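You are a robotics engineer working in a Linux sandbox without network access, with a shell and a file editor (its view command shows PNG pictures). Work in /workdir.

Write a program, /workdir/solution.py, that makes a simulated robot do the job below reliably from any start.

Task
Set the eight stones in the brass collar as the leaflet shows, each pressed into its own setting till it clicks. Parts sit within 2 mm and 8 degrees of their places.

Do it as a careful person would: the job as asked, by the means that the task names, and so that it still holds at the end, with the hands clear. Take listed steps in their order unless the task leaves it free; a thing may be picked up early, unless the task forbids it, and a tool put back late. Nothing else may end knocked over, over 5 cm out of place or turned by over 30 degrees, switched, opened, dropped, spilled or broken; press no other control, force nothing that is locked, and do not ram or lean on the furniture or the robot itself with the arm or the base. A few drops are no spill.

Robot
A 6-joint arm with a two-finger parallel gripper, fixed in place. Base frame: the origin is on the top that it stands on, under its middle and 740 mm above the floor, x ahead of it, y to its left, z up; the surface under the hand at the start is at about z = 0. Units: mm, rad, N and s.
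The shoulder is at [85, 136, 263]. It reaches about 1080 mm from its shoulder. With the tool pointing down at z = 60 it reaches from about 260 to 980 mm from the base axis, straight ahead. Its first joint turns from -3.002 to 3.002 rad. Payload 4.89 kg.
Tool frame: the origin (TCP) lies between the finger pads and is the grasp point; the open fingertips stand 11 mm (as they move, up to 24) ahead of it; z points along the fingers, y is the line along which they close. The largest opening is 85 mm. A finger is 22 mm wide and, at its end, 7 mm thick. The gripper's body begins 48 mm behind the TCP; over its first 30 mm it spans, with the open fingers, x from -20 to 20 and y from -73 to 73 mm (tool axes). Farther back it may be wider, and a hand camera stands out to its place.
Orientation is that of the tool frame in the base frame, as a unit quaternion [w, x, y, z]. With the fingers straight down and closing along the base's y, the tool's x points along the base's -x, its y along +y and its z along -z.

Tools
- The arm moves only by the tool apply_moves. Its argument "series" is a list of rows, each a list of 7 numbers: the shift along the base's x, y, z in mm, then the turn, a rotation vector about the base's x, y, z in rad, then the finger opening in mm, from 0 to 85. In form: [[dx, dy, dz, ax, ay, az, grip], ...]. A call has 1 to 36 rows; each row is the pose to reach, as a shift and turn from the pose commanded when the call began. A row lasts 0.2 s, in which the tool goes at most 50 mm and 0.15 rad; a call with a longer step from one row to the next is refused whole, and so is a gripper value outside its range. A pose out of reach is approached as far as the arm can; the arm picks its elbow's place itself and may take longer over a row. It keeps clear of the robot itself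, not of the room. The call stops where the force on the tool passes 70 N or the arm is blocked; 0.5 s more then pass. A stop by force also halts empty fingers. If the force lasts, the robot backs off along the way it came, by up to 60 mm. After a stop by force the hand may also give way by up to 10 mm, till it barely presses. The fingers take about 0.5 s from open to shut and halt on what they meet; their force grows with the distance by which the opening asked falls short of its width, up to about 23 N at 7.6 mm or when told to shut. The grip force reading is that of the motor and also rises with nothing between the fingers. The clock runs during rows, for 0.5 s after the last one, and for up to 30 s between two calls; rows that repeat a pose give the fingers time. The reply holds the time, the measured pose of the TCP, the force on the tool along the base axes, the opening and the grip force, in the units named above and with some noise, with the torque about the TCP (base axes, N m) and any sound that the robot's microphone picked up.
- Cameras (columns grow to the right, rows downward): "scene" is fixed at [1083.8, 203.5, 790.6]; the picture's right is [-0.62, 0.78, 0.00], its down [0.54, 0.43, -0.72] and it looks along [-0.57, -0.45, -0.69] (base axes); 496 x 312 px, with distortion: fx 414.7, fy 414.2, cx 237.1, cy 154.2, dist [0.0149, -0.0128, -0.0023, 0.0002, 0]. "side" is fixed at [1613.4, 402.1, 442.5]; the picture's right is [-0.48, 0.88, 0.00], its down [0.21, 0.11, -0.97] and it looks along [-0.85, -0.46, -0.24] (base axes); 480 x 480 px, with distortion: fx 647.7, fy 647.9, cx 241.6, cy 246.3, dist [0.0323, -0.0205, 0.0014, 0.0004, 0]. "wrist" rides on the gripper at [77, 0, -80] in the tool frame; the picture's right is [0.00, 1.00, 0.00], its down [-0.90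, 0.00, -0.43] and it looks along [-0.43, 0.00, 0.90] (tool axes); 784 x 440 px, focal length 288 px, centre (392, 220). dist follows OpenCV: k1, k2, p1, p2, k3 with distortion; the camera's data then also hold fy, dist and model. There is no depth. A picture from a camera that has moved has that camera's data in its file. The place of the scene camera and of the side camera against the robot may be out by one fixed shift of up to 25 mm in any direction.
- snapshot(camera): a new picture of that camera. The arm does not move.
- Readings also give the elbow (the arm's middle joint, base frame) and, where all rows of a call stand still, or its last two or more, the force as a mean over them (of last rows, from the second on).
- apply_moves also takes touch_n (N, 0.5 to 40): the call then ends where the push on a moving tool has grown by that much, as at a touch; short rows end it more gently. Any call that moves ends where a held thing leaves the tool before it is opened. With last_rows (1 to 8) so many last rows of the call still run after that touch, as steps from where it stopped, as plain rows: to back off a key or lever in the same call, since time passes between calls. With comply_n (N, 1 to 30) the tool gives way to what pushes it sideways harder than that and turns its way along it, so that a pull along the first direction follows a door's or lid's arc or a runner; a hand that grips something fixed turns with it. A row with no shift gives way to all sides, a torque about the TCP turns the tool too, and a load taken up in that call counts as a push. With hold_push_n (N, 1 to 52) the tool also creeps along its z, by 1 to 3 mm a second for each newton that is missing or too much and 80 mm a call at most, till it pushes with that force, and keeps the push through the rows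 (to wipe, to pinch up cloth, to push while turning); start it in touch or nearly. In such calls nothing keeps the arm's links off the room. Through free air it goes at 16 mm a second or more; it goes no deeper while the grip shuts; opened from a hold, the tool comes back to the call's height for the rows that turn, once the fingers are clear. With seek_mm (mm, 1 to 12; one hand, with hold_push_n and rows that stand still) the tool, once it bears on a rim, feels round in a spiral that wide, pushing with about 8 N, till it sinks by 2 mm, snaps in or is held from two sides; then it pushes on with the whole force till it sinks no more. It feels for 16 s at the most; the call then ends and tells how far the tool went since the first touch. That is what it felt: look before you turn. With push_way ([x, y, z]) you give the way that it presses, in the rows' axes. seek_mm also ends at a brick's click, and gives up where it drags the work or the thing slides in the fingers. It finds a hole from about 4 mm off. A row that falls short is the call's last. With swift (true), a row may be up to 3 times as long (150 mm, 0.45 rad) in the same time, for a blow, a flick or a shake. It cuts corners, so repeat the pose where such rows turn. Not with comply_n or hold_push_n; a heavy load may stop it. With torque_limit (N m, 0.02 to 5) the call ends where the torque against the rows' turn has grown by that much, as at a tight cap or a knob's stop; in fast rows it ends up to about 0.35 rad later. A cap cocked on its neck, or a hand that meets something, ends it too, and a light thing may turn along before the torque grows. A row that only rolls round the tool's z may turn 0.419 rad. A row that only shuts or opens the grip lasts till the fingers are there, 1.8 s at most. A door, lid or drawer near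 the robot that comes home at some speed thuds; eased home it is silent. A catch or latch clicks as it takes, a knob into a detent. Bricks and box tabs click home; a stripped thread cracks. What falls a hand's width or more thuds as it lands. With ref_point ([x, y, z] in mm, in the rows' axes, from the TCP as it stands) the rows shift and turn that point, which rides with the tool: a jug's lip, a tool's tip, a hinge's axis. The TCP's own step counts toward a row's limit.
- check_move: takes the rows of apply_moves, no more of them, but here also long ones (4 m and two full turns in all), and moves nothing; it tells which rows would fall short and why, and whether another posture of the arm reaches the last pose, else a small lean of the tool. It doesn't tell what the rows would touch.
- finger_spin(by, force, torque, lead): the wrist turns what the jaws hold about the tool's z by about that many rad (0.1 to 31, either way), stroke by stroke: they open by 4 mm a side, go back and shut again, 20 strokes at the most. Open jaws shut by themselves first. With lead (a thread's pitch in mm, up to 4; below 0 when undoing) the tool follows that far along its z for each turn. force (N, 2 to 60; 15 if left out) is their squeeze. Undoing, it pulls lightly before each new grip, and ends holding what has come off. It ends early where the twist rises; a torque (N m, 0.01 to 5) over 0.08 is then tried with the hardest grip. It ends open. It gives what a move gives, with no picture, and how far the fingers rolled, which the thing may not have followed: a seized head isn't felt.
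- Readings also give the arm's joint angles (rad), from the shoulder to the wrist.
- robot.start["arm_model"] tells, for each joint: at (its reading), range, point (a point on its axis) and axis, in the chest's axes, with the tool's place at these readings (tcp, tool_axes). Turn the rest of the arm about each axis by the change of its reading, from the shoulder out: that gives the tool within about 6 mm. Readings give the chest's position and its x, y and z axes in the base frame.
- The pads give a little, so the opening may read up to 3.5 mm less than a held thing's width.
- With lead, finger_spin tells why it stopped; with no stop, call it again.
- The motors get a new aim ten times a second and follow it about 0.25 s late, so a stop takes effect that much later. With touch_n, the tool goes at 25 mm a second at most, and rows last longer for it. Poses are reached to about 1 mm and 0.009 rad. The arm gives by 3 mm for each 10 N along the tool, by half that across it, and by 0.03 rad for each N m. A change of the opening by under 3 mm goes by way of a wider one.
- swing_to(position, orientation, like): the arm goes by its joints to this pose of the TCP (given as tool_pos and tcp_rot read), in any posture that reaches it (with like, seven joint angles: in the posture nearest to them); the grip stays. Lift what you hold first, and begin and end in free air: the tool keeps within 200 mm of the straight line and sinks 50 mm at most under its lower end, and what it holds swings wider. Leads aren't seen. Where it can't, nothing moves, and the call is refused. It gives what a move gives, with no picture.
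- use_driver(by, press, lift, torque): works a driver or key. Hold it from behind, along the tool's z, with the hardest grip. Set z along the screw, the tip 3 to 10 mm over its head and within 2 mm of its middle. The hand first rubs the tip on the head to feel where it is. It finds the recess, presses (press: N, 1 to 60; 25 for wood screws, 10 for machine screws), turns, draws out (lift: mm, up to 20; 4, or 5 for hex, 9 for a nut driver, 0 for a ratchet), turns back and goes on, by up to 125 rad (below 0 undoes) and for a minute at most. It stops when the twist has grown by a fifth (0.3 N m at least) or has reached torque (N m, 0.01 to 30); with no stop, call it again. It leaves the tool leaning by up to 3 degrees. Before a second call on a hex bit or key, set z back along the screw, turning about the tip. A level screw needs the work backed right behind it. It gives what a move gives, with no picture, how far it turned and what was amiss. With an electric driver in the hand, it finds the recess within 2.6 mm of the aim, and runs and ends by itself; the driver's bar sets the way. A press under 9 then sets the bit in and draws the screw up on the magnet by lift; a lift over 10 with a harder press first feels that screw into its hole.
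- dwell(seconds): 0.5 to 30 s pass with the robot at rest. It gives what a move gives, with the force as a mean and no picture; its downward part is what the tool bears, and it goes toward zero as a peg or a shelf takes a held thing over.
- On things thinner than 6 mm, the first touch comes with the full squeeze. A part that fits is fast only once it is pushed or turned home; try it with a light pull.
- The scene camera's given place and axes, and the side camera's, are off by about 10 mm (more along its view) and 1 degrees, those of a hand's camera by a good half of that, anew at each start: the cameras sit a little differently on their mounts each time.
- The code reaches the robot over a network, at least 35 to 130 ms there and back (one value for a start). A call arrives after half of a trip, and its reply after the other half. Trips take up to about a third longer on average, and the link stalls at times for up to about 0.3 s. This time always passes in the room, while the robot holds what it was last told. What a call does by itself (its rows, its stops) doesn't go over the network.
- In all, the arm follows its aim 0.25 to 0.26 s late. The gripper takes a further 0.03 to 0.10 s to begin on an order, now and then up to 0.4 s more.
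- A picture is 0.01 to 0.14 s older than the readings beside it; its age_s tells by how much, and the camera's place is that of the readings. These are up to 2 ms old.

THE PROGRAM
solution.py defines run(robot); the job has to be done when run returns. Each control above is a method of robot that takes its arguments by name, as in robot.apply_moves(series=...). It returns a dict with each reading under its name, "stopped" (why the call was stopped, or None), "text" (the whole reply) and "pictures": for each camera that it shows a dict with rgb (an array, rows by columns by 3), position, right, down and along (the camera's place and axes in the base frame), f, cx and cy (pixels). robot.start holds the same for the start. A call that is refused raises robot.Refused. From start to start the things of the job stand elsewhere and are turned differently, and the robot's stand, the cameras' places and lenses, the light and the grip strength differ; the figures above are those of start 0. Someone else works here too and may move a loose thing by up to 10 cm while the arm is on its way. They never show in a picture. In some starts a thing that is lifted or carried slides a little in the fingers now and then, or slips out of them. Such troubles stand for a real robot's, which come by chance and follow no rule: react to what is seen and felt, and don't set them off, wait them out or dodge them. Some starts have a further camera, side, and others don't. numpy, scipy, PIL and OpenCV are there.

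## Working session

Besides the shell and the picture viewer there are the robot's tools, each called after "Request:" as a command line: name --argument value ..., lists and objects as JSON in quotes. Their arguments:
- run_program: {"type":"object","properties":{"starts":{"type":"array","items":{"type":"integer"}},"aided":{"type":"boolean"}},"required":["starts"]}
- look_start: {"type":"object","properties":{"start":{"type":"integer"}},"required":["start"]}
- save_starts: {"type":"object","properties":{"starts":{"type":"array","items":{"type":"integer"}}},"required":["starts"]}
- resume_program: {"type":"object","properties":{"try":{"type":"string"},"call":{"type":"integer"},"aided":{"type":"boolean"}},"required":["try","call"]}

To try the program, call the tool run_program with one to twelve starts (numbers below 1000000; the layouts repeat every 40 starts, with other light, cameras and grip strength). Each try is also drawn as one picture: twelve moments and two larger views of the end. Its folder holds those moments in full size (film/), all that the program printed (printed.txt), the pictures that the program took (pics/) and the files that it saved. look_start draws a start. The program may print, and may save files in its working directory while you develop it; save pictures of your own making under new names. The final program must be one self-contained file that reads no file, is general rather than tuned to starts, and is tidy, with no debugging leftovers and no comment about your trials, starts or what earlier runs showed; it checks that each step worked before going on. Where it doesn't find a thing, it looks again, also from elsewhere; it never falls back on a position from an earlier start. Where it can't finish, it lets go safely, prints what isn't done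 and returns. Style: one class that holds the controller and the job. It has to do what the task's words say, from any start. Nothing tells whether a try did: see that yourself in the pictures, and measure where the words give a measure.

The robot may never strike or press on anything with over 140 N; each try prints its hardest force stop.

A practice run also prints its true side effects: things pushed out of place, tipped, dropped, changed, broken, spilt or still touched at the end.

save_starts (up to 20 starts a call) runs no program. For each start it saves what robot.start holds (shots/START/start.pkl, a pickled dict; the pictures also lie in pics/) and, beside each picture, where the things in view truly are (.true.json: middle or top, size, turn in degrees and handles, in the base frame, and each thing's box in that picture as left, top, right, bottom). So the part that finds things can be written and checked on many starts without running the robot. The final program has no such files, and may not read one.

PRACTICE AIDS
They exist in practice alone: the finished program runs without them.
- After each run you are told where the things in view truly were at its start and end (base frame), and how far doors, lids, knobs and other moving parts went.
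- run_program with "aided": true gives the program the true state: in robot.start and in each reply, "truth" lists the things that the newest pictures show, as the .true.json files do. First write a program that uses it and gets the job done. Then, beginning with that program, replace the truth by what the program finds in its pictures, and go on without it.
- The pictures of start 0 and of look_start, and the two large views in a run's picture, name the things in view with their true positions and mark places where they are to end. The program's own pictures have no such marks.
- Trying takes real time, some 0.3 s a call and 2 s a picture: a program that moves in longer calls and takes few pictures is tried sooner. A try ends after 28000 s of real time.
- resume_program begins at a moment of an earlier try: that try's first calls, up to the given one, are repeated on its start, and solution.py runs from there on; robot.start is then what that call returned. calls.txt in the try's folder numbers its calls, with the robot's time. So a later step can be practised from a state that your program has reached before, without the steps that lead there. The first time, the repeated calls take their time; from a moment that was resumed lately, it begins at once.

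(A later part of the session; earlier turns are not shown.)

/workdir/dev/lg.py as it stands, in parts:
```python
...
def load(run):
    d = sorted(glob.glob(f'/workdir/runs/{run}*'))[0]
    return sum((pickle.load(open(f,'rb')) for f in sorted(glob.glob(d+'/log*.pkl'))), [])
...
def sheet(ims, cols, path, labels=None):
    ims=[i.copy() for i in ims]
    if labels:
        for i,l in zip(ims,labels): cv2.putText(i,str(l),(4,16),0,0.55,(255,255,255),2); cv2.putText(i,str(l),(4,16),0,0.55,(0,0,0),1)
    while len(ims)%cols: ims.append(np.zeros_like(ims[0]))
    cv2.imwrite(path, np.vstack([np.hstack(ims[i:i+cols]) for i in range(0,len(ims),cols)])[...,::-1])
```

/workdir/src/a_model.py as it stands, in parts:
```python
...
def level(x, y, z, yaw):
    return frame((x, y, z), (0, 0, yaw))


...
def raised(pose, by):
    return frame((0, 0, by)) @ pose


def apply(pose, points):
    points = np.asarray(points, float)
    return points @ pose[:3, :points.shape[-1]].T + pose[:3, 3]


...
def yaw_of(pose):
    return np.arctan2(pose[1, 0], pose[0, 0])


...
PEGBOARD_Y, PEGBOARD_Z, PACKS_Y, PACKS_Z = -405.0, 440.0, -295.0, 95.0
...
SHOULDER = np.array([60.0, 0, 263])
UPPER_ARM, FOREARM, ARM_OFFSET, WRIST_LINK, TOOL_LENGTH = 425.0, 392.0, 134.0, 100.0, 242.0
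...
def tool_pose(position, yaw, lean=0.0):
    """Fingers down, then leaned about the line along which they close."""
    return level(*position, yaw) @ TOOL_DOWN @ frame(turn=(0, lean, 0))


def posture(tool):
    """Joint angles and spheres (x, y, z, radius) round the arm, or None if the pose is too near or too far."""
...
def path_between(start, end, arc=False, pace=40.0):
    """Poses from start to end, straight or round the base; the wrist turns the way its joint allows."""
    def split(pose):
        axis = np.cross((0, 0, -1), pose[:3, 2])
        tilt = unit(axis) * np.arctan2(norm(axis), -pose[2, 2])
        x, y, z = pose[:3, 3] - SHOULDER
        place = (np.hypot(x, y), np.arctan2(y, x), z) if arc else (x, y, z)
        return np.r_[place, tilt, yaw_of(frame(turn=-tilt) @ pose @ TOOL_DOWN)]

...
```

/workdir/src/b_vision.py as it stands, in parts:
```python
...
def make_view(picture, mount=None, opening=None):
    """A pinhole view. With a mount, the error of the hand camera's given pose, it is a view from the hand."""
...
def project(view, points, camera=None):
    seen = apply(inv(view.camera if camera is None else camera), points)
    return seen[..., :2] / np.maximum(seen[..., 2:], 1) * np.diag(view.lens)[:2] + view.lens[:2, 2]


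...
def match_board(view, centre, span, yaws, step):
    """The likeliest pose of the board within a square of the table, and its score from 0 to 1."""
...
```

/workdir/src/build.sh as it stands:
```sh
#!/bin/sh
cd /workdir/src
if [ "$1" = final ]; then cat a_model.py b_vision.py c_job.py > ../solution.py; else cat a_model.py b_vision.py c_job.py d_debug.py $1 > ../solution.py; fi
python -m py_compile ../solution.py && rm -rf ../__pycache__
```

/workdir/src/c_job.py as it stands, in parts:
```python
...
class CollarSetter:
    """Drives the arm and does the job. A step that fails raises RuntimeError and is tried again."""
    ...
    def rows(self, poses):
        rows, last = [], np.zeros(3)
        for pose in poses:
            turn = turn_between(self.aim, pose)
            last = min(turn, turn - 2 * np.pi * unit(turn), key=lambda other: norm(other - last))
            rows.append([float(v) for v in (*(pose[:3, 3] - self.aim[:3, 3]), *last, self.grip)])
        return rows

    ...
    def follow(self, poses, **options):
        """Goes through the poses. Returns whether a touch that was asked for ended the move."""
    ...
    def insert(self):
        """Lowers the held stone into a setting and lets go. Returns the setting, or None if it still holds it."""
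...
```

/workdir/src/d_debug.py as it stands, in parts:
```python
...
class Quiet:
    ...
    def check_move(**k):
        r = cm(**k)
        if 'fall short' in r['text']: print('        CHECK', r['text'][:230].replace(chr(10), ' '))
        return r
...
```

View /workdir/runs/034_start444/film.png

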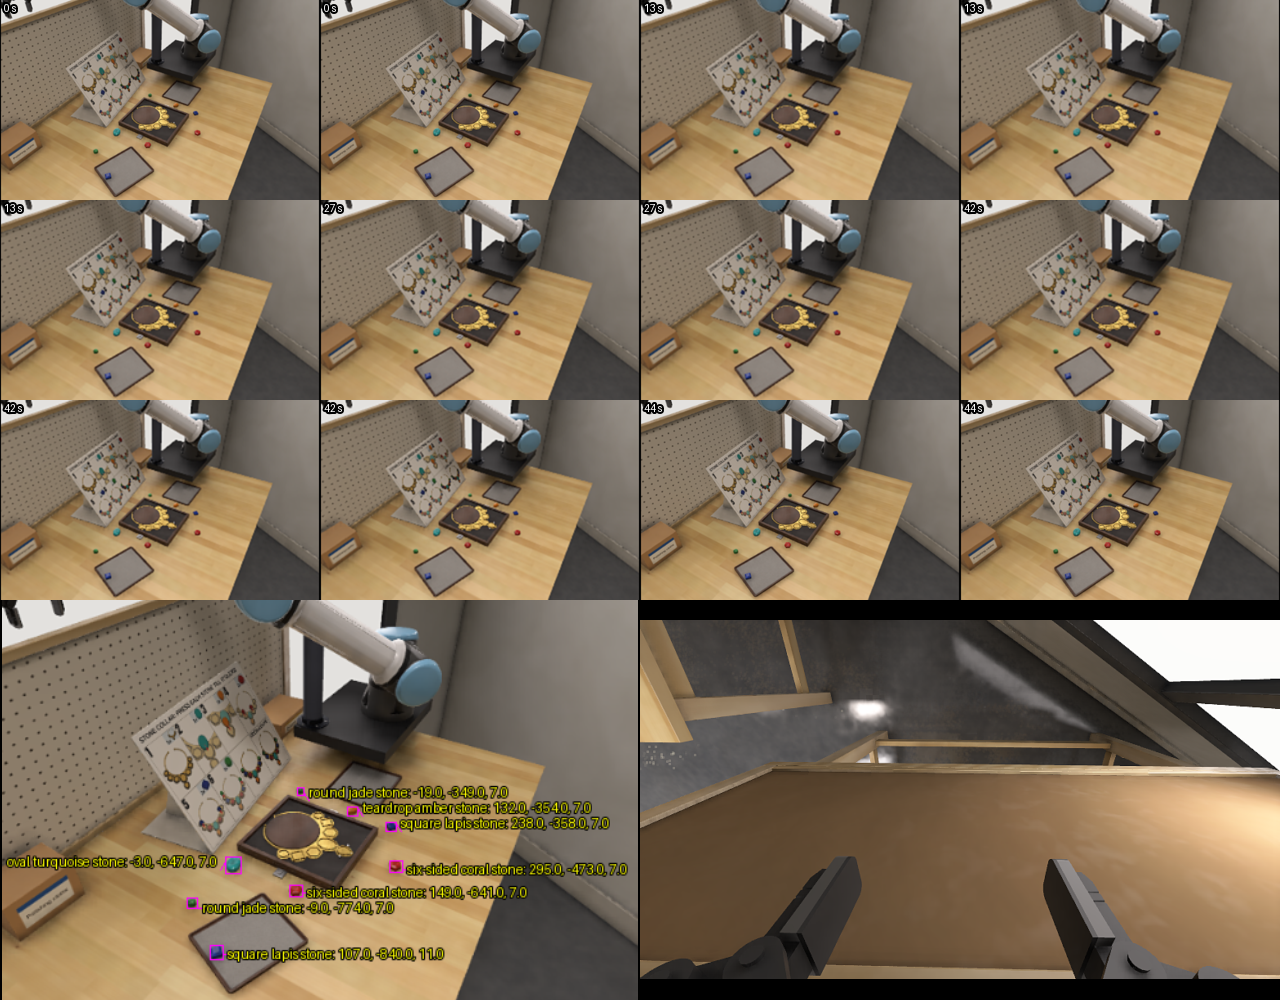

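Request:
save_starts --starts '[444,44,84,124,164,204,244,284,445,454,458,485,490,492,496,509,512,517,525,530]'

```text
shots/444: start.pkl, pics/000_scene.true.json, pics/000_wrist.true.json, pics/000_side.true.json
shots/44: start.pkl, pics/000_scene.true.json, pics/000_wrist.true.json, pics/000_side.true.json
shots/84: start.pkl, pics/000_scene.true.json, pics/000_wrist.true.json, pics/000_side.true.json
shots/124: start.pkl, pics/000_scene.true.json, pics/000_wrist.true.json, pics/000_side.true.json
shots/164: start.pkl, pics/000_scene.true.json, pics/000_wrist.true.json, pics/000_side.true.json
shots/204: start.pkl, pics/000_scene.true.json, pics/000_wrist.true.json, pics/000_side.true.json
shots/244: start.pkl, pics/000_scene.true.json, pics/000_wrist.true.json, pics/000_side.true.json
shots/284: start.pkl, pics/000_scene.true.json, pics/000_wrist.true.json, pics/000_side.true.json
shots/445: start.pkl, pics/000_scene.true.json, pics/000_wrist.true.json, pics/000_side.true.json
shots/454: start.pkl, pics/000_scene.true.json, pics/000_wrist.true.json, pics/000_side.true.json
shots/458: start.pkl, pics/000_scene.true.json, pics/000_wrist.true.json, pics/000_side.true.json
shots/485: start.pkl, pics/000_scene.true.json, pics/000_wrist.true.json, pics/000_side.true.json
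shots/490: start.pkl, pics/000_scene.true.json, pics/000_wrist.true.json, pics/000_side.true.json
shots/492: start.pkl, pics/000_scene.true.json, pics/000_wrist.true.json, pics/000_side.true.json
shots/496: start.pkl, pics/000_scene.true.json, pics/000_wrist.true.json, pics/000_side.true.json
shots/509: start.pkl, pics/000_scene.true.json, pics/000_wrist.true.json, pics/000_side.true.json
shots/512: start.pkl, pics/000_scene.true.json, pics/000_wrist.true.json, pics/000_side.true.json
shots/517: start.pkl, pics/000_scene.true.json, pics/000_wrist.true.json, pics/000_side.true.json
shots/525: start.pkl, pics/000_scene.true.json, pics/000_wrist.true.json, pics/000_side.true.json
shots/530: start.pkl, pics/000_scene.true.json, pics/000_wrist.true.json, pics/000_side.true.json
```

```bash
cd /workdir && python - <<'E'
import pickle,glob,numpy as np
np.set_printoptions(suppress=True, precision=2, linewidth=200)
ks=sorted((int(d.split('/')[1]) for d in glob.glob('shots/*/start.pkl')), key=lambda k:(k%40,k))
for k in ks:
    s=pickle.load(open(f'shots/{k}/start.pkl','rb'))
    print(k%40,k,np.array(s['tool_pos']).round(),np.array(s['tcp_rot']),np.array(s['joint angles']))
E
```

```text
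0 0 [427.  68. 250.] [0. 0. 1. 0.] [-0.18 -0.23  0.    2.29  2.06  1.57 -0.18]
1 1 [ 463. -244.  268.] [0. 0. 1. 0.] [-0.83  0.01  0.    2.04  2.04  1.57 -0.83]
2 2 [329. 455. 347.] [-0.  0.  1.  0.] [0.78 0.07 0.   1.75 1.82 1.57 0.78]
3 3 [ 390. -388.  331.] [ 0. -0.  1.  0.] [-1.13  0.04  0.    1.83  1.87  1.57 -1.13]
4 4 [ 223. -431.  303.] [0. 0. 1. 0.] [-1.5  -0.06  0.    2.    1.94  1.57 -1.5 ]
4 44 [-278. -724.  435.] [0. 0. 1. 0.] [-2.18  0.85  0.    0.37  1.22  1.57 -2.17]
4 84 [-252. -734.  436.] [0. 0. 1. 0.] [-2.14  0.84  0.    0.39  1.23  1.57 -2.14]
4 124 [-447. -634.  436.] [0. 0. 1. 0.] [-2.41  0.96  0.    0.17  1.12  1.57 -2.41]
4 164 [  28. -531.  274.] [0. 0. 1. 0.] [-1.89  0.14  0.    1.87  2.01  1.57 -1.89]
4 204 [ 139. -556.  262.] [0. 0. 1. 0.] [-1.67  0.22  0.    1.81  2.03  1.57 -1.67]
4 244 [ 464. -409.  297.] [0. 0. 1. 0.] [-1.03  0.22  0.    1.71  1.93  1.57 -1.03]
4 284 [  33. -513.  340.] [0. 0. 1. 0.] [-1.89  0.04  0.    1.8   1.84  1.57 -1.89]
4 444 [-445. -636.  436.] [0. 0. 1. 0.] [-2.41  0.95  0.    0.17  1.13  1.57 -2.41]
5 5 [  51. -458.  287.] [0. 0. 1. 0.] [-1.89 -0.05  0.    2.04  1.99  1.57 -1.89]
5 445 [ 563. -236.  283.] [ 0. -0.  1.  0.] [-0.68  0.19  0.    1.79  1.98  1.57 -0.68]
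5 485 [ 353. -389.  352.] [ 0. -0.  1.  0.] [-1.2  -0.03  0.    1.84  1.81  1.57 -1.21]
5 525 [   3. -465.  260.] [0. 0. 1. 0.] [-1.98  0.01  0.    2.06  2.07  1.57 -1.98]
6 6 [501. -17. 326.] [ 0. -0.  1.  0.] [-0.35 -0.13  0.    2.    1.87  1.57 -0.35]
7 7 [502. -25. 246.] [0. 0. 1. 0.] [-0.36 -0.04  0.    2.14  2.1   1.57 -0.36]
8 8 [ 533. -265.  327.] [0. 0. 1. 0.] [-0.76  0.12  0.    1.75  1.87  1.57 -0.76]
9 9 [ 277. -363.  274.] [0. 0. 1. 0.] [-1.35 -0.13  0.    2.14  2.01  1.57 -1.35]
10 10 [ 274. -547.  341.] [0. 0. 1. 0.] [-1.43  0.22  0.    1.6   1.82  1.57 -1.43]
10 490 [ 560. -248.  249.] [0. 0. 1. 0.] [-0.7   0.23  0.    1.84  2.06  1.57 -0.7 ]
10 530 [ 279. -342.  353.] [0. 0. 1. 0.] [-1.34 -0.24  0.    2.02  1.78  1.57 -1.34]
11 11 [640. -47. 333.] [0. 0. 1. 0.] [-0.31  0.21  0.    1.63  1.84  1.57 -0.31]
12 12 [-227. -742.  436.] [0. 0. 1. 0.] [-2.11  0.83  0.    0.41  1.24  1.57 -2.11]
12 492 [ 486. -308.  261.] [0. 0. 1. 0.] [-0.88  0.14  0.    1.91  2.05  1.57 -0.88]
13 13 [ 514. -200.  298.] [0. 0. 1. 0.] [-0.69  0.04  0.    1.92  1.96  1.57 -0.69]
14 14 [ 142. -488.  266.] [0. 0. 1. 0.] [-1.68  0.07  0.    1.98  2.05  1.57 -1.68]
14 454 [ 313. -378.  271.] [0. 0. 1. 0.] [-1.28 -0.04  0.    2.07  2.03  1.57 -1.28]
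15 15 [ 453. -201.  277.] [ 0. -0.  1. -0.] [-0.78 -0.08  0.    2.09  2.01  1.57 -0.78]
16 16 [  93. -377.  350.] [0. 0. 1. 0.] [-1.84 -0.31  0.    2.08  1.76  1.57 -1.84]
16 496 [ 339. -388.  294.] [0. 0. 1. 0.] [-1.23 -0.01  0.    1.98  1.97  1.57 -1.23]
17 17 [445.  84. 312.] [0. 0. 1. 0.] [-0.13 -0.24  0.    2.13  1.89  1.57 -0.13]
18 18 [ 211. -598.  319.] [0. 0. 1. 0.] [-1.54  0.3   0.    1.55  1.85  1.57 -1.54]
18 458 [  82. -522.  302.] [0. 0. 1. 0.] [-1.79  0.09  0.    1.85  1.94  1.57 -1.78]
19 19 [ 170. -525.  350.] [0. 0. 1. 0.] [-1.62  0.09  0.    1.72  1.81  1.57 -1.62]
20 20 [ 247. -528.  327.] [0. 0. 1. 0.] [-1.47  0.16  0.    1.7   1.86  1.57 -1.47]
21 21 [ 602. -231.  354.] [ 0. -0.  1.  0.] [-0.63  0.21  0.    1.57  1.78  1.57 -0.63]
22 22 [321. 414. 271.] [ 0. -0.  1.  0.] [0.73 0.05 0.   1.99 2.03 1.57 0.73]
23 23 [467.  52. 346.] [0. 0. 1. 0.] [-0.2  -0.22  0.    2.02  1.8   1.57 -0.2 ]
24 24 [305. 495. 316.] [0. 0. 1. 0.] [0.87 0.15 0.   1.74 1.9  1.57 0.87]
25 25 [ 173. -439.  304.] [0. 0. 1. 0.] [-1.62 -0.08  0.    2.02  1.94  1.57 -1.62]
26 26 [464. 122. 268.] [0. 0. 1. 0.] [-0.03 -0.12  0.    2.15  2.03  1.57 -0.03]
27 27 [ 489. -265.  325.] [0. 0. 1. 0.] [-0.82  0.03  0.    1.85  1.89  1.57 -0.82]
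28 28 [ 576. -260.  340.] [ 0.  0.  1. -0.] [-0.7   0.19  0.    1.63  1.83  1.57 -0.7 ]
29 29 [-196. -751.  436.] [0. 0. 1. 0.] [-2.07  0.82  0.    0.43  1.25  1.57 -2.07]
29 509 [ 227. -567.  320.] [0. 0. 1. 0.] [-1.51  0.24  0.    1.63  1.86  1.57 -1.51]
30 30 [524. -74. 298.] [0. 0. 1. 0.] [-0.45 -0.03  0.    1.99  1.96  1.57 -0.45]
31 31 [473. -36. 325.] [ 0. -0.  1. -0.] [-0.41 -0.2   0.    2.06  1.86  1.57 -0.42]
32 32 [-187. -753.  289.] [0. 0. 1. 0.] [-2.06  0.75  0.    0.92  1.68  1.57 -2.06]
32 512 [-168. -757.  330.] [0. 0. 1. 0.] [-2.03  0.74  0.    0.84  1.58  1.57 -2.03]
33 33 [ 235. -371.  338.] [0. 0. 1. 0.] [-1.46 -0.22  0.    2.04  1.82  1.57 -1.46]
34 34 [ 548. -342.  251.] [0. 0. 1. 0.] [-0.84  0.31  0.    1.72  2.03  1.57 -0.84]
35 35 [ 454. -406.  295.] [ 0. -0.  1.  0.] [-1.04  0.2   0.    1.74  1.94  1.57 -1.04]
36 36 [599. -11. 327.] [0. 0. 1. 0.] [-0.27  0.11  0.    1.76  1.87  1.57 -0.27]
37 37 [ -42. -559.  308.] [0. 0. 1. 0.] [-1.99  0.2   0.    1.71  1.91  1.57 -1.99]
37 517 [-133. -765.  274.] [0. 0. 1. 0.] [-1.99  0.75  0.    0.97  1.72  1.57 -1.99]
38 38 [457. -95. 328.] [0. 0. 1. 0.] [-0.57 -0.21  0.    2.07  1.85  1.57 -0.57]
39 39 [ 164. -440.  341.] [0. 0. 1. 0.] [-1.64 -0.11  0.    1.94  1.83  1.57 -1.64]
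```

```bash
cd /workdir; grep -n -B14 -A10 "SHORT t: 413.3" runs/034_start454/detail.txt | cut -c1-520; echo; grep CHECK runs/034_start454/detail.txt | cut -c1-260 | sed 's/[0-9.-]\+/N/g' | sort | uniq -c | sort -rn | head; grep CHECK runs/034_start458/detail.txt runs/034_start445/detail.txt | cut -c1-290 | sed 's/[0-9.-]\+/N/g' | sort | uniq -c | sort -rn | head
```

```text
335-        CHECK would fall short: row 1 (row 1: the arm would meet the robot's body; short by 5.0 mm and 0.0 rad; another posture of the arm reaches the last pose)
336-        CHECK would fall short: row 2 (row 2: the arm would meet the robot's body; short by 19.0 mm and 0.0 rad; another posture of the arm reaches the last pose)
337-        CHECK would fall short: row 1 (row 1: the arm would meet the robot's body; short by 5.0 mm and 0.0 rad; another posture of the arm reaches the last pose)
338-        CHECK would fall short: row 1 (row 1: the arm would meet the robot's body; short by 5.0 mm and 0.0 rad; another posture of the arm reaches the last pose)
339-        CHECK would fall short: row 2 (row 2: the arm would meet the robot's body; short by 19.0 mm and 0.0 rad; another posture of the arm reaches the last pose)
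340-        CHECK would fall short: row 1 (row 1: the arm would meet the robot's body; short by 5.0 mm and 0.0 rad; another posture of the arm reaches the last pose)
341-        CHECK would fall short: row 1 (row 1: the arm would meet the robot's body; short by 5.0 mm and 0.0 rad; another posture of the arm reaches the last pose)
342-        CHECK would fall short: row 2 (row 2: the arm would meet the robot's body; short by 19.0 mm and 0.0 rad; another posture of the arm reaches the last pose)
343-        CHECK would fall short: row 1 (row 1: the arm would meet the robot's body; short by 5.0 mm and 0.0 rad; another posture of the arm reaches the last pose)
344-        CHECK would fall short: row 1 (row 1: the arm would meet the robot's body; short by 5.0 mm and 0.0 rad; another posture of the arm reaches the last pose)
345-        CHECK would fall short: row 2 (row 2: the arm would meet the robot's body; short by 19.0 mm and 0.0 rad; another posture of the arm reaches the last pose)
346-        CHECK would fall short: row 1 (row 1: the arm would meet the robot's body; short by 5.0 mm and 0.0 rad; another posture of the arm reaches the last pose)
347-        CHECK would fall short: row 1 (row 1: the arm would meet the robot's body; short by 5.0 mm and 0.0 rad; another posture of the arm reaches the last pose)
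348-        CHECK would fall short: row 2 (row 2: the arm would meet the robot's body; short by 19.0 mm and 0.0 rad; another posture of the arm reaches the last pose)
349:   SHORT t: 413.3 tool_pos: [57.2, -363.8, 62.5] tcp_rot: [-0.049, 0.78, -0.621, -0.058] force: [-0.5, -0.1, -0.2] torque: [0.01, 0.03, -0.02] opening: 17.9 grip_force: 31.1 joint angles: [-1.901, 0.276, 0.0, 2.442, 2.587, 1.648, 2.592] elbow: [30.5, -112.9, 675.3] out of reach, approached as far as the arm can: row 2 (row 2: the arm would meet the robot's body; short by 18.0 mm and 0.0 rad) joints allow a [58.2 -363.3 40.5 yaw -77.2 tilt 171.4]
350-Trouble: the arm fell short of its aim
351-   SHORT t: 414.1 tool_pos: [57.2, -363.8, 62.5] tcp_rot: [-0.049, 0.78, -0.621, -0.058] force: [-0.2, 0.6, 0.3] torque: [-0.01, 0.01, -0.03] opening: 17.9 grip_force: 30.9 joint angles: [-1.901, 0.276, 0.0, 2.442, 2.587, 1.648, 2.592] elbow: [28.5, -111.1, 671.9] out of reach, approached as far as the arm can: row 1 (row 1: the arm would meet the robot's body; short by 4.0 mm and 0.0 rad) joints allow a t [57.5 -363.6 62.4 yaw -77.0 tilt 171.3]
352-Trouble while getting the hand free: the arm fell short of its aim
353-   SHORT t: 414.9 tool_pos: [57.2, -363.9, 62.5] tcp_rot: [-0.049, 0.78, -0.621, -0.058] force: [0.2, 0.5, 0.2] torque: [-0.01, 0.0, -0.05] opening: 17.9 grip_force: 31.0 joint angles: [-1.901, 0.276, 0.0, 2.442, 2.587, 1.648, 2.592] elbow: [28.5, -111.1, 671.9] out of reach, approached as far as the arm can: row 1 (row 1: the arm would meet the robot's body; short by 4.0 mm and 0.0 rad) joints allow a tur [57.5 -363.6 62.4 yaw -77.0 tilt 171.3]
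354-Trouble while getting the hand free: the arm fell short of its aim
355-   SHORT t: 415.8 tool_pos: [57.2, -363.9, 62.5] tcp_rot: [-0.049, 0.78, -0.621, -0.058] force: [0.2, -0.3, 0.4] torque: [0.02, 0.02, -0.01] opening: 17.9 grip_force: 31.3 joint angles: [-1.901, 0.276, 0.0, 2.442, 2.587, 1.648, 2.592] elbow: [28.5, -111.1, 671.9] out of reach, approached as far as the arm can: row 1 (row 1: the arm would meet the robot's body; short by 4.0 mm and 0.0 rad) joints allow a tu [57.5 -363.7 62.4 yaw -77.0 tilt 171.3]
356-Trouble while getting the hand free: the arm fell short of its aim
357-== t=415.8 jade clicks 7
358-        CHECK would fall short: row 1, 2, 3, 4, 5, 6, 7, 8, 9, 10, 11, 12, 13, 14, 15, 16, 17 (row 1: the arm would meet the robot's body; short by 4.0 mm and 0.0 rad; no clear posture reaches the last pose from here; it does with the tool turn
359-        CHECK would fall short: row 6, 7, 8, 9, 10, 11 (row 6: the arm would meet the robot's body; short by 17.0 mm and 0.052 rad; another posture of the arm reaches the last pose)

     52         CHECK would fall short: row N (row N: the arm would meet the robot's body; short by N mm and N rad; another posture of the arm reaches the last pose)
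      3         CHECK would fall short: row N (row N: the arm would meet the robot's body; short by N mm and N rad; no clear posture reaches the last pose from here; it does with the tool turned by [N, N, N] rad about the base axes)
      2         CHECK would fall short: row N, N, N, N (row N: the arm would meet the robot's body; short by N mm and N rad; another posture of the arm reaches the last pose)
      1         CHECK would fall short: row N, N, N, N, N, N, N, N, N, N, N, N, N, N, N, N, N (row N: the arm would meet the robot's body; short by N mm and N rad; no clear posture reaches the last pose from here; it does with the tool turn
      1         CHECK would fall short: row N, N, N, N, N, N (row N: the arm would meet the robot's body; short by N mm and N rad; another posture of the arm reaches the last pose)
      1         CHECK would fall short: row N, N (row N: the arm would meet the robot's body; short by N mm and N rad; no clear posture reaches the last pose from here; it does with the tool turned by [N, N, N] rad about the base axes
   2121 runs/N_startN/detailNtxt:        CHECK would fall short: row N, N (row N: the arm would meet the robot's body; short by N mm and N rad; another posture of the arm reaches the last pose)
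   1542 runs/N_startN/detailNtxt:        CHECK would fall short: row N (row N: the arm would meet the robot's body; short by N mm and N rad; another posture of the arm reaches the last pose)
    495 runs/N_startN/detailNtxt:        CHECK would fall short: row N, N, N (row N: the arm would meet the robot's body; short by N mm and N rad; another posture of the arm reaches the last pose)
    245 runs/N_startN/detailNtxt:        CHECK would fall short: row N, N, N, N (row N: the arm would meet the robot's body; short by N mm and N rad; another posture of the arm reaches the last pose)
     86 runs/N_startN/detailNtxt:        CHECK would fall short: row N, N, N, N, N (row N: the arm would meet the robot's body; short by N mm and N rad; another posture of the arm reaches the last pose)
     32 runs/N_startN/detailNtxt:        CHECK would fall short: row N, N, N, N, N, N (row N: the arm would meet the robot's body; short by N mm and N rad; another posture of the arm reaches the last pose)
     15 runs/N_startN/detailNtxt:        CHECK would fall short: row N, N, N, N, N, N, N, N (row N: the arm would meet the robot's body; short by N mm and N rad; another posture of the arm reaches the last pose)
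     12 runs/N_startN/detailNtxt:        CHECK would fall short: row N, N, N, N, N, N, N (row N: the arm would meet the robot's body; short by N mm and N rad; another posture of the arm reaches the last pose)
      8 runs/N_startN/detailNtxt:        CHECK would fall short: row N, N, N, N, N, N, N, N, N (row N: the arm would meet the robot's body; short by N mm and N rad; another posture of the arm reaches the last pose)
      7 runs/N_startN/detailNtxt:        CHECK would fall short: row N, N, N, N, N, N, N, N, N, N, N, N, N, N, N, N (row N: the arm would meet the robot's body; short by N mm and N rad; another posture of the arm reaches the last pose)
```

```bash
cd /workdir && grep -n -B14 -A8 "SHORT t: 251.8" runs/034_start445/detail.txt | cut -c1-520; echo; grep -v "settle\|steer\|   grip " runs/034_start458/detail.txt | cut -c1-200 | awk '/CHECK/{n++; if(n<4)print; next}{if(n)print "  ..." n " checks"; n=0; print}' | sed -n 14,60p
```

```text
2667-        CHECK would fall short: row 1, 2 (row 1: the arm would meet the robot's body; short by 10.0 mm and 0.0 rad; another posture of the arm reaches the last pose)
2668-        CHECK would fall short: row 1, 2, 3 (row 1: the arm would meet the robot's body; short by 20.0 mm and 0.0 rad; another posture of the arm reaches the last pose)
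2669-        CHECK would fall short: row 1, 2, 3, 4, 5 (row 1: the arm would meet the robot's body; short by 19.0 mm and 0.0 rad; another posture of the arm reaches the last pose)
2670-        CHECK would fall short: row 1, 2, 3, 4, 5, 6, 7, 8 (row 1: the arm would meet the robot's body; short by 20.0 mm and 0.0 rad; another posture of the arm reaches the last pose)
2671-        CHECK would fall short: row 1, 2, 3, 4, 5, 6, 7, 8, 9 (row 1: the arm would meet the robot's body; short by 20.0 mm and 0.0 rad; another posture of the arm reaches the last pose)
2672-        CHECK would fall short: row 1, 2 (row 1: the arm would meet the robot's body; short by 10.0 mm and 0.0 rad; another posture of the arm reaches the last pose)
2673-        CHECK would fall short: row 1, 2, 3, 4 (row 1: the arm would meet the robot's body; short by 20.0 mm and 0.0 rad; another posture of the arm reaches the last pose)
2674-        CHECK would fall short: row 1, 2, 3, 4, 5, 6, 7 (row 1: the arm would meet the robot's body; short by 19.0 mm and 0.0 rad; another posture of the arm reaches the last pose)
2675-        CHECK would fall short: row 1, 2 (row 1: the arm would meet the robot's body; short by 10.0 mm and 0.0 rad; another posture of the arm reaches the last pose)
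2676-        CHECK would fall short: row 1, 2 (row 1: the arm would meet the robot's body; short by 10.0 mm and 0.0 rad; another posture of the arm reaches the last pose)
2677-        CHECK would fall short: row 1, 2, 3 (row 1: the arm would meet the robot's body; short by 20.0 mm and 0.0 rad; another posture of the arm reaches the last pose)
2678-        CHECK would fall short: row 1, 2 (row 1: the arm would meet the robot's body; short by 10.0 mm and 0.0 rad; another posture of the arm reaches the last pose)
2679-        CHECK would fall short: row 1, 2, 3, 4 (row 1: the arm would meet the robot's body; short by 20.0 mm and 0.0 rad; another posture of the arm reaches the last pose)
2680-        CHECK would fall short: row 1, 2, 3, 4 (row 1: the arm would meet the robot's body; short by 20.0 mm and 0.0 rad; another posture of the arm reaches the last pose)
2681:   SHORT t: 251.8 tool_pos: [19.0, -363.1, 53.9] tcp_rot: [-0.15, 0.014, 0.989, 0.003] force: [0.6, 0.0, -0.2] torque: [0.02, 0.0, 0.04] opening: 21.7 grip_force: 25.6 joint angles: [-1.861, 0.372, 0.0, 2.545, 2.995, 1.862, -1.843] elbow: [23.4, -148.7, 657.5] out of reach, approached as far as the arm can: row 1 (row 1: the arm would meet the robot's body; short by 13.0 mm and 0.0 rad) joints allow a turn [18.1 -364.0 44.0 yaw 178.5 tilt 162.8]
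2682-Trouble: the arm fell short of its aim
2683-   SHORT t: 252.6 tool_pos: [19.0, -363.1, 53.8] tcp_rot: [-0.15, 0.015, 0.989, 0.003] force: [0.6, 0.3, 0.9] torque: [-0.02, -0.01, -0.01] opening: 21.7 grip_force: 26.2 joint angles: [-1.861, 0.372, 0.0, 2.545, 2.995, 1.862, -1.843] elbow: [23.4, -148.7, 657.5] out of reach, approached as far as the arm can: row 1 (row 1: the arm would meet the robot's body; short by 6.0 mm and 0.0 rad) joints allow a tu [19.2 -363.5 54.1 yaw 178.4 tilt 162.7]
2684-Trouble while getting the hand free: the arm fell short of its aim
2685-   SHORT t: 253.3 tool_pos: [19.0, -363.1, 53.8] tcp_rot: [-0.15, 0.015, 0.989, 0.003] force: [0.0, 0.6, -0.7] torque: [-0.02, -0.02, 0.0] opening: 21.7 grip_force: 25.3 joint angles: [-1.861, 0.372, 0.0, 2.545, 2.995, 1.862, -1.843] elbow: [23.4, -148.7, 657.5] out of reach, approached as far as the arm can: row 1 (row 1: the arm would meet the robot's body; short by 6.0 mm and 0.0 rad) joints allow a tur [19.2 -363.5 54.0 yaw 178.3 tilt 162.8]
2686-Trouble while getting the hand free: the arm fell short of its aim
2687-   SHORT t: 254.0 tool_pos: [19.0, -363.1, 53.8] tcp_rot: [-0.15, 0.015, 0.989, 0.003] force: [-0.3, -0.1, -1.1] torque: [0.02, 0.02, -0.02] opening: 21.7 grip_force: 26.1 joint angles: [-1.861, 0.372, 0.0, 2.545, 2.995, 1.862, -1.843] elbow: [23.4, -148.7, 657.5] out of reach, approached as far as the arm can: row 1 (row 1: the arm would meet the robot's body; short by 6.0 mm and 0.0 rad) joints allow a t [19.2 -363.5 54.0 yaw 178.3 tilt 162.8]
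2688-Trouble while getting the hand free: the arm fell short of its aim
2689-== t=254.0 amber clicks 1

    look #10 t=49.5 look_at/inspect tool [  22.97 -823.87   96.08]
    look #11 t=54.6 look_at/look_aslant tool [   7.68 -775.9    68.52]
      MEASURE turquoise tilt 2 q 0.92 0.3s
      WAY [4.] [tilt 2 z 4.4 q [0.91 0.93]] [tilt 177 z 0.6 q []]
      refit turquoise n=2 [-20.8 -823.1 4.0 yaw 9.3 tilt 0.0] q 0.89 (free z 4.4 tilt 2 q 0.92) 
      grasps 175 best cost 7.1 ready True open 8.0 lean 0 1.2s
    look #12 t=59.2 approach/set_stone tool [ -20.47 -823.45   57.54]
      refit turquoise n=3 [-20.7 -823.2 4.0 yaw 9.0 tilt 0.0] q 0.87 (free z 4.7 tilt 1 q 0.89) 
      grasps 175 best cost 6.8 ready True open 8.0 lean 0 1.2s
   t=59.2 PICK cost 6.8 ready True cramped False lean 0 tilt 0
   t=69.3 held [-0.1   0.   29.14] op 30.4 width 29.6
    look #13 t=75.2 insert/set_stone tool [ 142.99 -498.08   55.49]
      HOLD turquoise True moved [-0.1   0.12 -0.  ] turn 1.2 q 0.83
      collar [96.9 -499.5 16.7 yaw -90.1 tilt 0.0] moved [[0.2, 0.0], [0.1, 0.0], [0.2, 0.0]]
   t=83.0 heard snap stop  z 45.6 F [-0.4, 0.5, -0.4] op 30.4
== t=85.7 amber clicks 1
        CHECK would fall short: row 6 (row 6: the arm would meet the robot's body; short by 7.0 mm and 0.017 rad; no clear posture reaches the last pose from here; it does with the tool turned by [-0.
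  ...1 checks
    look #14 t=88.8 look_at/inspect tool [  59.23 -277.46  124.06]
        CHECK would fall short: row 17, 18, 19, 20, 21, 22, 23, 24, 25, 26, 27, 28, 29, 30, 31, 32 (row 17: the arm would meet the robot's body; short by 1.0 mm and 0.105 rad; no clear posture reaches
        CHECK would fall short: row 25, 26, 27, 28, 29 (row 25: the arm would meet the robot's body; short by 2.0 mm and 0.122 rad; no clear posture reaches the last pose from here; it does with the t
        CHECK would fall short: row 16, 17, 18, 19, 20, 21, 22, 23, 24, 25, 26, 27, 28, 29, 30, 31 (row 16: the arm would meet the robot's body; short by 4.0 mm and 0.175 rad; another posture of the a
  ...5 checks
    look #15 t=98.2 look_at/look_aslant tool [  78.3  -327.04   77.51]
      MEASURE amber tilt 5 q 0.63 tilt 130 q 0.49 3.5s
      WAY [0.] [tilt 2 z -0.4 q [0.73 0.61]] [tilt 179 z -3.1 q [0.62 0.5 ]] [tilt 128 z -5.9 q [0.5  0.53]]
    look #16 t=103.8 look_at/look_aslant tool [  86.1  -332.58   66.27]
      WAY [0.] [tilt 1 z 0.2 q [0.71 0.54 0.7 ]] [tilt 179 z -2.6 q [0.54 0.7  0.49]] [tilt 127 z -5.6 q [0.48 0.47 0.52]] [tilt 52 z -5.4 q []]
      refit amber n=2 [-13.4 -276.7 -0.0 yaw -95.3 tilt 0.0] q 0.54 (free z -0.8 tilt 5 q 0.63) 
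      grasps 12 best cost 20.1 ready False open 8.0 lean 34 0.2s
    look #17 t=107.5 approach/set_stone tool [  -7.12 -282.41   51.93]
      refit amber n=3 [-13.3 -276.6 -0.0 yaw -93.5 tilt 0.0] q 0.53 (free z -0.5 tilt 1 q 0.60) 
      grasps 11 best cost 20.0 ready False open 8.0 lean 34 0.2s
   t=107.5 PICK cost 20.0 ready False cramped False lean 34 tilt 0
   t=114.4 held [ 8.49 -1.33 28.26] op 22.4 width 22.8
   t=114.4 ASIDE
   t=120.5 heard None stop stopped in row 6: the force on the tool changed by as much a z 46.9 F [0.3, -0.6, 0.4] op 22.4
      aside lean 34
== t=123.2 amber clicks 1
        CHECK would fall short: row 6 (row 6: the arm would meet the robot's body; short by 5.0 mm and 0.035 rad; no clear posture reaches the last pose from here; it does with the tool turned by [0.2
  ...1 checks
    look #18 t=127.6 look_at/inspect tool [  23.14 -475.87  114.7 ]
    look #19 t=130.1 look_at/look_aslant tool [ 102.56 -530.37   87.89]
      MEASURE amber tilt 3 q 0.72 tilt 158 q 0.62 3.6s
      WAY [19.2] [tilt 0 z 19.8 q [0.98 0.47]] [tilt 179 z 16.6 q [0.53 0.61]] [tilt 162 z 14.1 q [0.61 0.81]]
    look #20 t=136.2 look_at/look_aslant tool [ 122.13 -541.38   64.56]
      WAY [19.2] [tilt 2 z 19.9 q [0.93 0.43 0.46]] [tilt 178 z 16.9 q [0.4  0.51 0.49]] [tilt 167 z 15.4 q [0.43 0.39 0.81]] [tilt 15 z 16.8 q []]
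```

```bash
cd /workdir && cat dev/x_probe.py | head -60; cat dev/x_blk.py | head -40; python - <<'E'
import cv2, numpy as np
ims=[]
for k in (444,445,454,458,0,22):
    for c in ('side','scene'):
        im=cv2.imread(f'shots/{k}/pics/000_{c}.png')
        if im is None: continue
        im=cv2.resize(im,(int(im.shape[1]*480/im.shape[0]),480)) if c=='side' else None
        if im is not None: ims.append(cv2.resize(im,(600,600),interpolation=cv2.INTER_CUBIC))
while len(ims)%3: ims.append(ims[0]*0)
cv2.imwrite('dev/o.png',np.vstack([np.hstack(ims[i:i+3]) for i in range(0,len(ims),3)]))
E
```

```text
def run(robot):
    """which poses check_move allows"""
    c = CollarSetter(robot); rng = np.random.default_rng(1); out = []
    c.follow(path_between(c.aim, tool_pose((400, -330, 230), -0.7), True))
    start = c.aim
    while len(out) < 2600:
        if len(out) % 2:
            bearing, r = rng.uniform(-2.3, -1.2), rng.uniform(230, 700)
        else:
            bearing, r = rng.uniform(-2.0, 1.0), rng.uniform(110, 380)
        tool = tool_pose((60 + r * np.cos(bearing), r * np.sin(bearing), rng.choice([30, 30, 50, 80, 130])), rng.uniform(-np.pi, np.pi), rng.uniform(-0.75, 0.95))
        if c.clearance(tool) < -15 or posture(tool)[0][0] < -2.2: continue
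        far = frame(unit((tool[:3, 3] - SHOULDER) * (1, 1, 0)) * max(0, 430 - r)) @ raised(tool, 90)
        if posture(far) is None: continue
        poses = path_between(start, far, True, 200)[::-3][::-1] + [raised(tool, 30), tool]
        text = robot.check_move(series=c.rows(poses))['text']
        out.append((tool, len(poses), text))
    pickle.dump(out, open('probe.pkl', 'wb'))
    print('END', sum('fall short' in o[2] for o in out))

def run(robot):
    s = robot.start
    print(s['text'][:700])
    d = CollarSetter(robot)
    j, sp = posture(d.tool)
    print('tool', d.tool.round(3).tolist()); print('model joints', j); print(sp.round(0))
    print('am', s.get('arm_model'))
    for c in ('scene','side','wrist'):
        try: robot.snapshot(camera=c)
        except Exception as e: print(e)
```

View /workdir/dev/o.png

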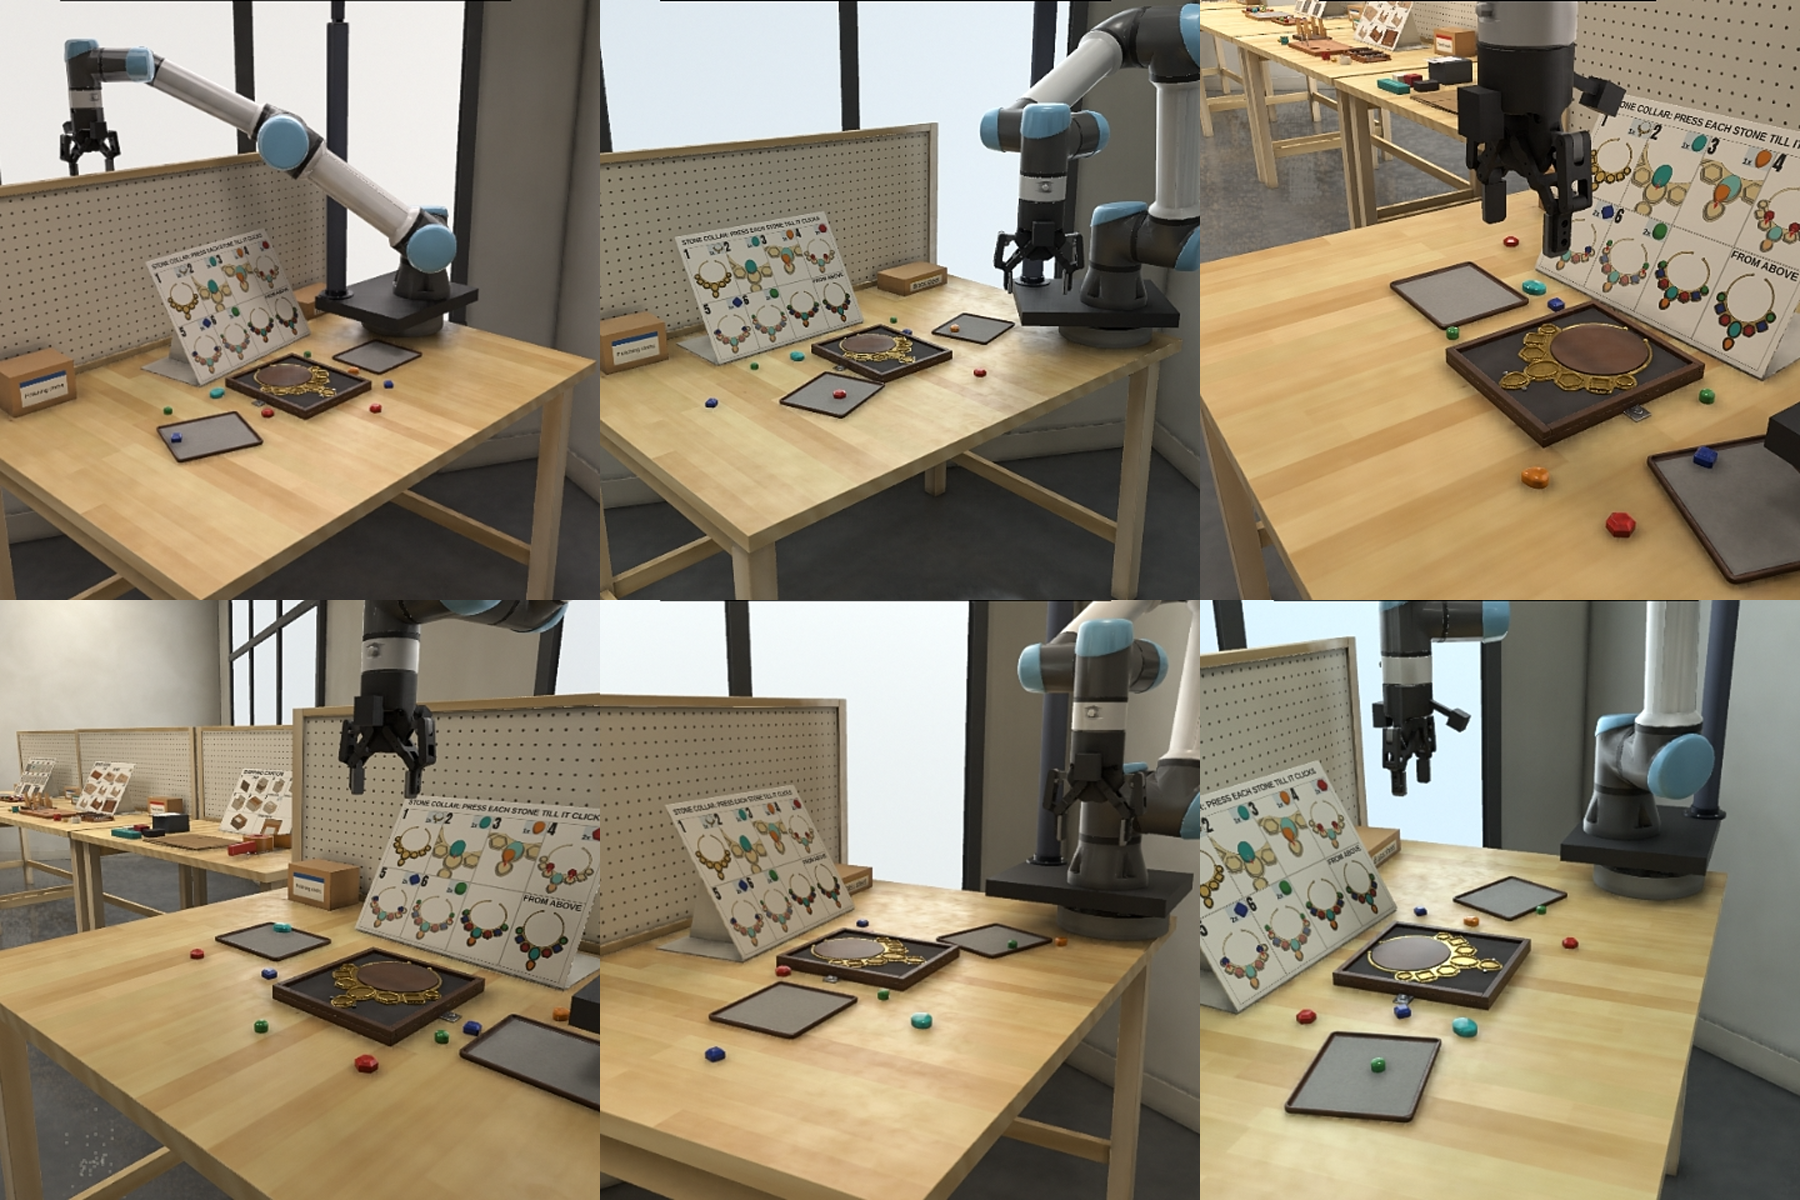

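```bash
cd /workdir && cat > dev/x_mast.py <<'E'

def run(robot):
    """the keep-out zone round the mast"""
    import re
    c = CollarSetter(robot); out = []
    c.follow(path_between(c.aim, tool_pose((200, -430, 230), -1.0), True))
    for r in (150, 190, 230, 270, 310, 360, 450, 600):
        for pan in np.arange(-1.66, -2.06, -0.025):
            ahead, left = np.array([np.cos(pan), np.sin(pan), 0]), np.array([-np.sin(pan), np.cos(pan), 0])
            place = SHOULDER * (1, 1, 0) + (r + 100) * ahead + ARM_OFFSET * left
            for base in (30, 160):
                poses = [tool_pose(place + (0, 0, base + 4 * k), pan) for k in range(34)]
                text = robot.check_move(series=c.rows([raised(poses[0], 0.0)] + poses))['text']
                m = re.search(r'fall short: row ([\d, ]+)', text)
                out.append((r, pan, base, [int(v) - 2 for v in m.group(1).replace(',', ' ').split()] if m else [], text, posture(poses[0])[0]))
    pickle.dump(out, open('probe.pkl', 'wb'))
    print('END', sum(bool(o[3]) for o in out), len(out))
E
sh src/build.sh ../dev/x_mast.py && python - <<'E'
import sys; sys.path.insert(0,'dev')
from lg import *
ims=[]
for k,b in ((444,(147,-500,-90)),(445,(176,-531,-45)),(0,None),(458,(97,-500,-90))):
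    s=pickle.load(open(f'shots/{k}/start.pkl','rb'))
    v=make_view(s['pictures']['side'])
    if k==444: b=(97,-500,-90)
    if b is None:
        board=max((match_board(make_view(p),(0,0),800,np.radians(np.arange(0,360,6)),5) for p in s['pictures'].values()),key=lambda g:g[0])[1]
    else:
        board=level(b[0],b[1],0,np.radians(b[2]))
        print(k,[ (n,round(g[0],2),g[1][:2,3],round(np.degrees(yaw_of(g[1])))) for n,p in s['pictures'].items() for g in [match_board(make_view(p),(0,0),800,np.radians(np.arange(0,360,6)),5)]])
    im=cv2.resize(v.rgb.astype(np.uint8),None,fx=2,fy=2,interpolation=cv2.INTER_CUBIC)
    for z,col in ((0,(255,0,0)),(400,(0,255,0)),(440,(255,0,0))):
        for p in project(v,apply(board,[(x,PEGBOARD_Y,z) for x in range(-800,801,25)])):
            cv2.circle(im,(int(p[0]*2+.5),int(p[1]*2+.5)),2,col,-1)
    ims.append(im)
sheet(ims,2,'dev/o.png')
E
```

```text
444 [('scene', np.float32(0.72), array([  75., -485.]), -90), ('wrist', np.float32(0.27), array([335., 200.]), 180), ('side', np.float32(0.52), array([  70., -490.]), -90)]
445 [('scene', np.float32(0.6), array([ 145., -550.]), -42), ('wrist', np.float32(0.31), array([ 735., -735.]), -174), ('side', np.float32(0.43), array([ 120., -550.]), -42)]
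458 [('scene', np.float32(0.7), array([  90., -470.]), -90), ('wrist', np.float32(0.87), array([  90., -500.]), -90), ('side', np.float32(0.57), array([  85., -500.]), -90)]
```

Request:
run_program --starts '[1]' --aided true

```text
start 1: the program ran to its end; ended at 14 s after 273 calls; force stops 0; side effects: none; picture: runs/036_start1/film.png
truly, at the start (base frame, mm): oval turquoise stone middle [96.0, -640.0, 7.0], turned 69.0 degrees; teardrop amber stone middle [109.0, -358.0, 7.0], turned 17.0 degrees; six-sided coral stone middle [309.0, -127.0, 7.0], turned 74.0 degrees; six-sided coral stone middle [69.0, -812.0, 7.0], turned 167.0 degrees; square lapis stone middle [325.0, -715.0, 7.0], turned 140.0 degrees; square lapis stone middle [282.0, -261.0, 7.0], turned -4.0 degrees; round jade stone middle [222.0, -788.0, 11.0], turned -38.0 degrees; round jade stone middle [42.0, -320.0, 7.0], turned -95.0 degrees; stone tray middle [160.0, -240.0, 5.0], turned 90.0 degrees
truly, at the end (base frame, mm): oval turquoise stone middle [96.0, -640.0, 7.0], turned 69.0 degrees; teardrop amber stone middle [109.0, -358.0, 7.0], turned 17.0 degrees; six-sided coral stone middle [309.0, -127.0, 7.0], turned 74.0 degrees; six-sided coral stone middle [69.0, -812.0, 7.0], turned 167.0 degrees; square lapis stone middle [325.0, -715.0, 7.0], turned 140.0 degrees; square lapis stone middle [282.0, -261.0, 7.0], turned -4.0 degrees; round jade stone middle [222.0, -788.0, 11.0], turned -38.0 degrees; round jade stone middle [42.0, -320.0, 7.0], turned -95.0 degrees; brass collar middle [148.0, -500.0, 17.0], turned 90.0 degrees; stone tray middle [160.0, -240.0, 5.0], turned 90.0 degrees; leaflet middle [-130.0, -541.0, 133.0], turned 94.0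 degrees; stone tray middle [160.0, -760.0, 5.0], turned 90.0 degrees
END 101 272
```

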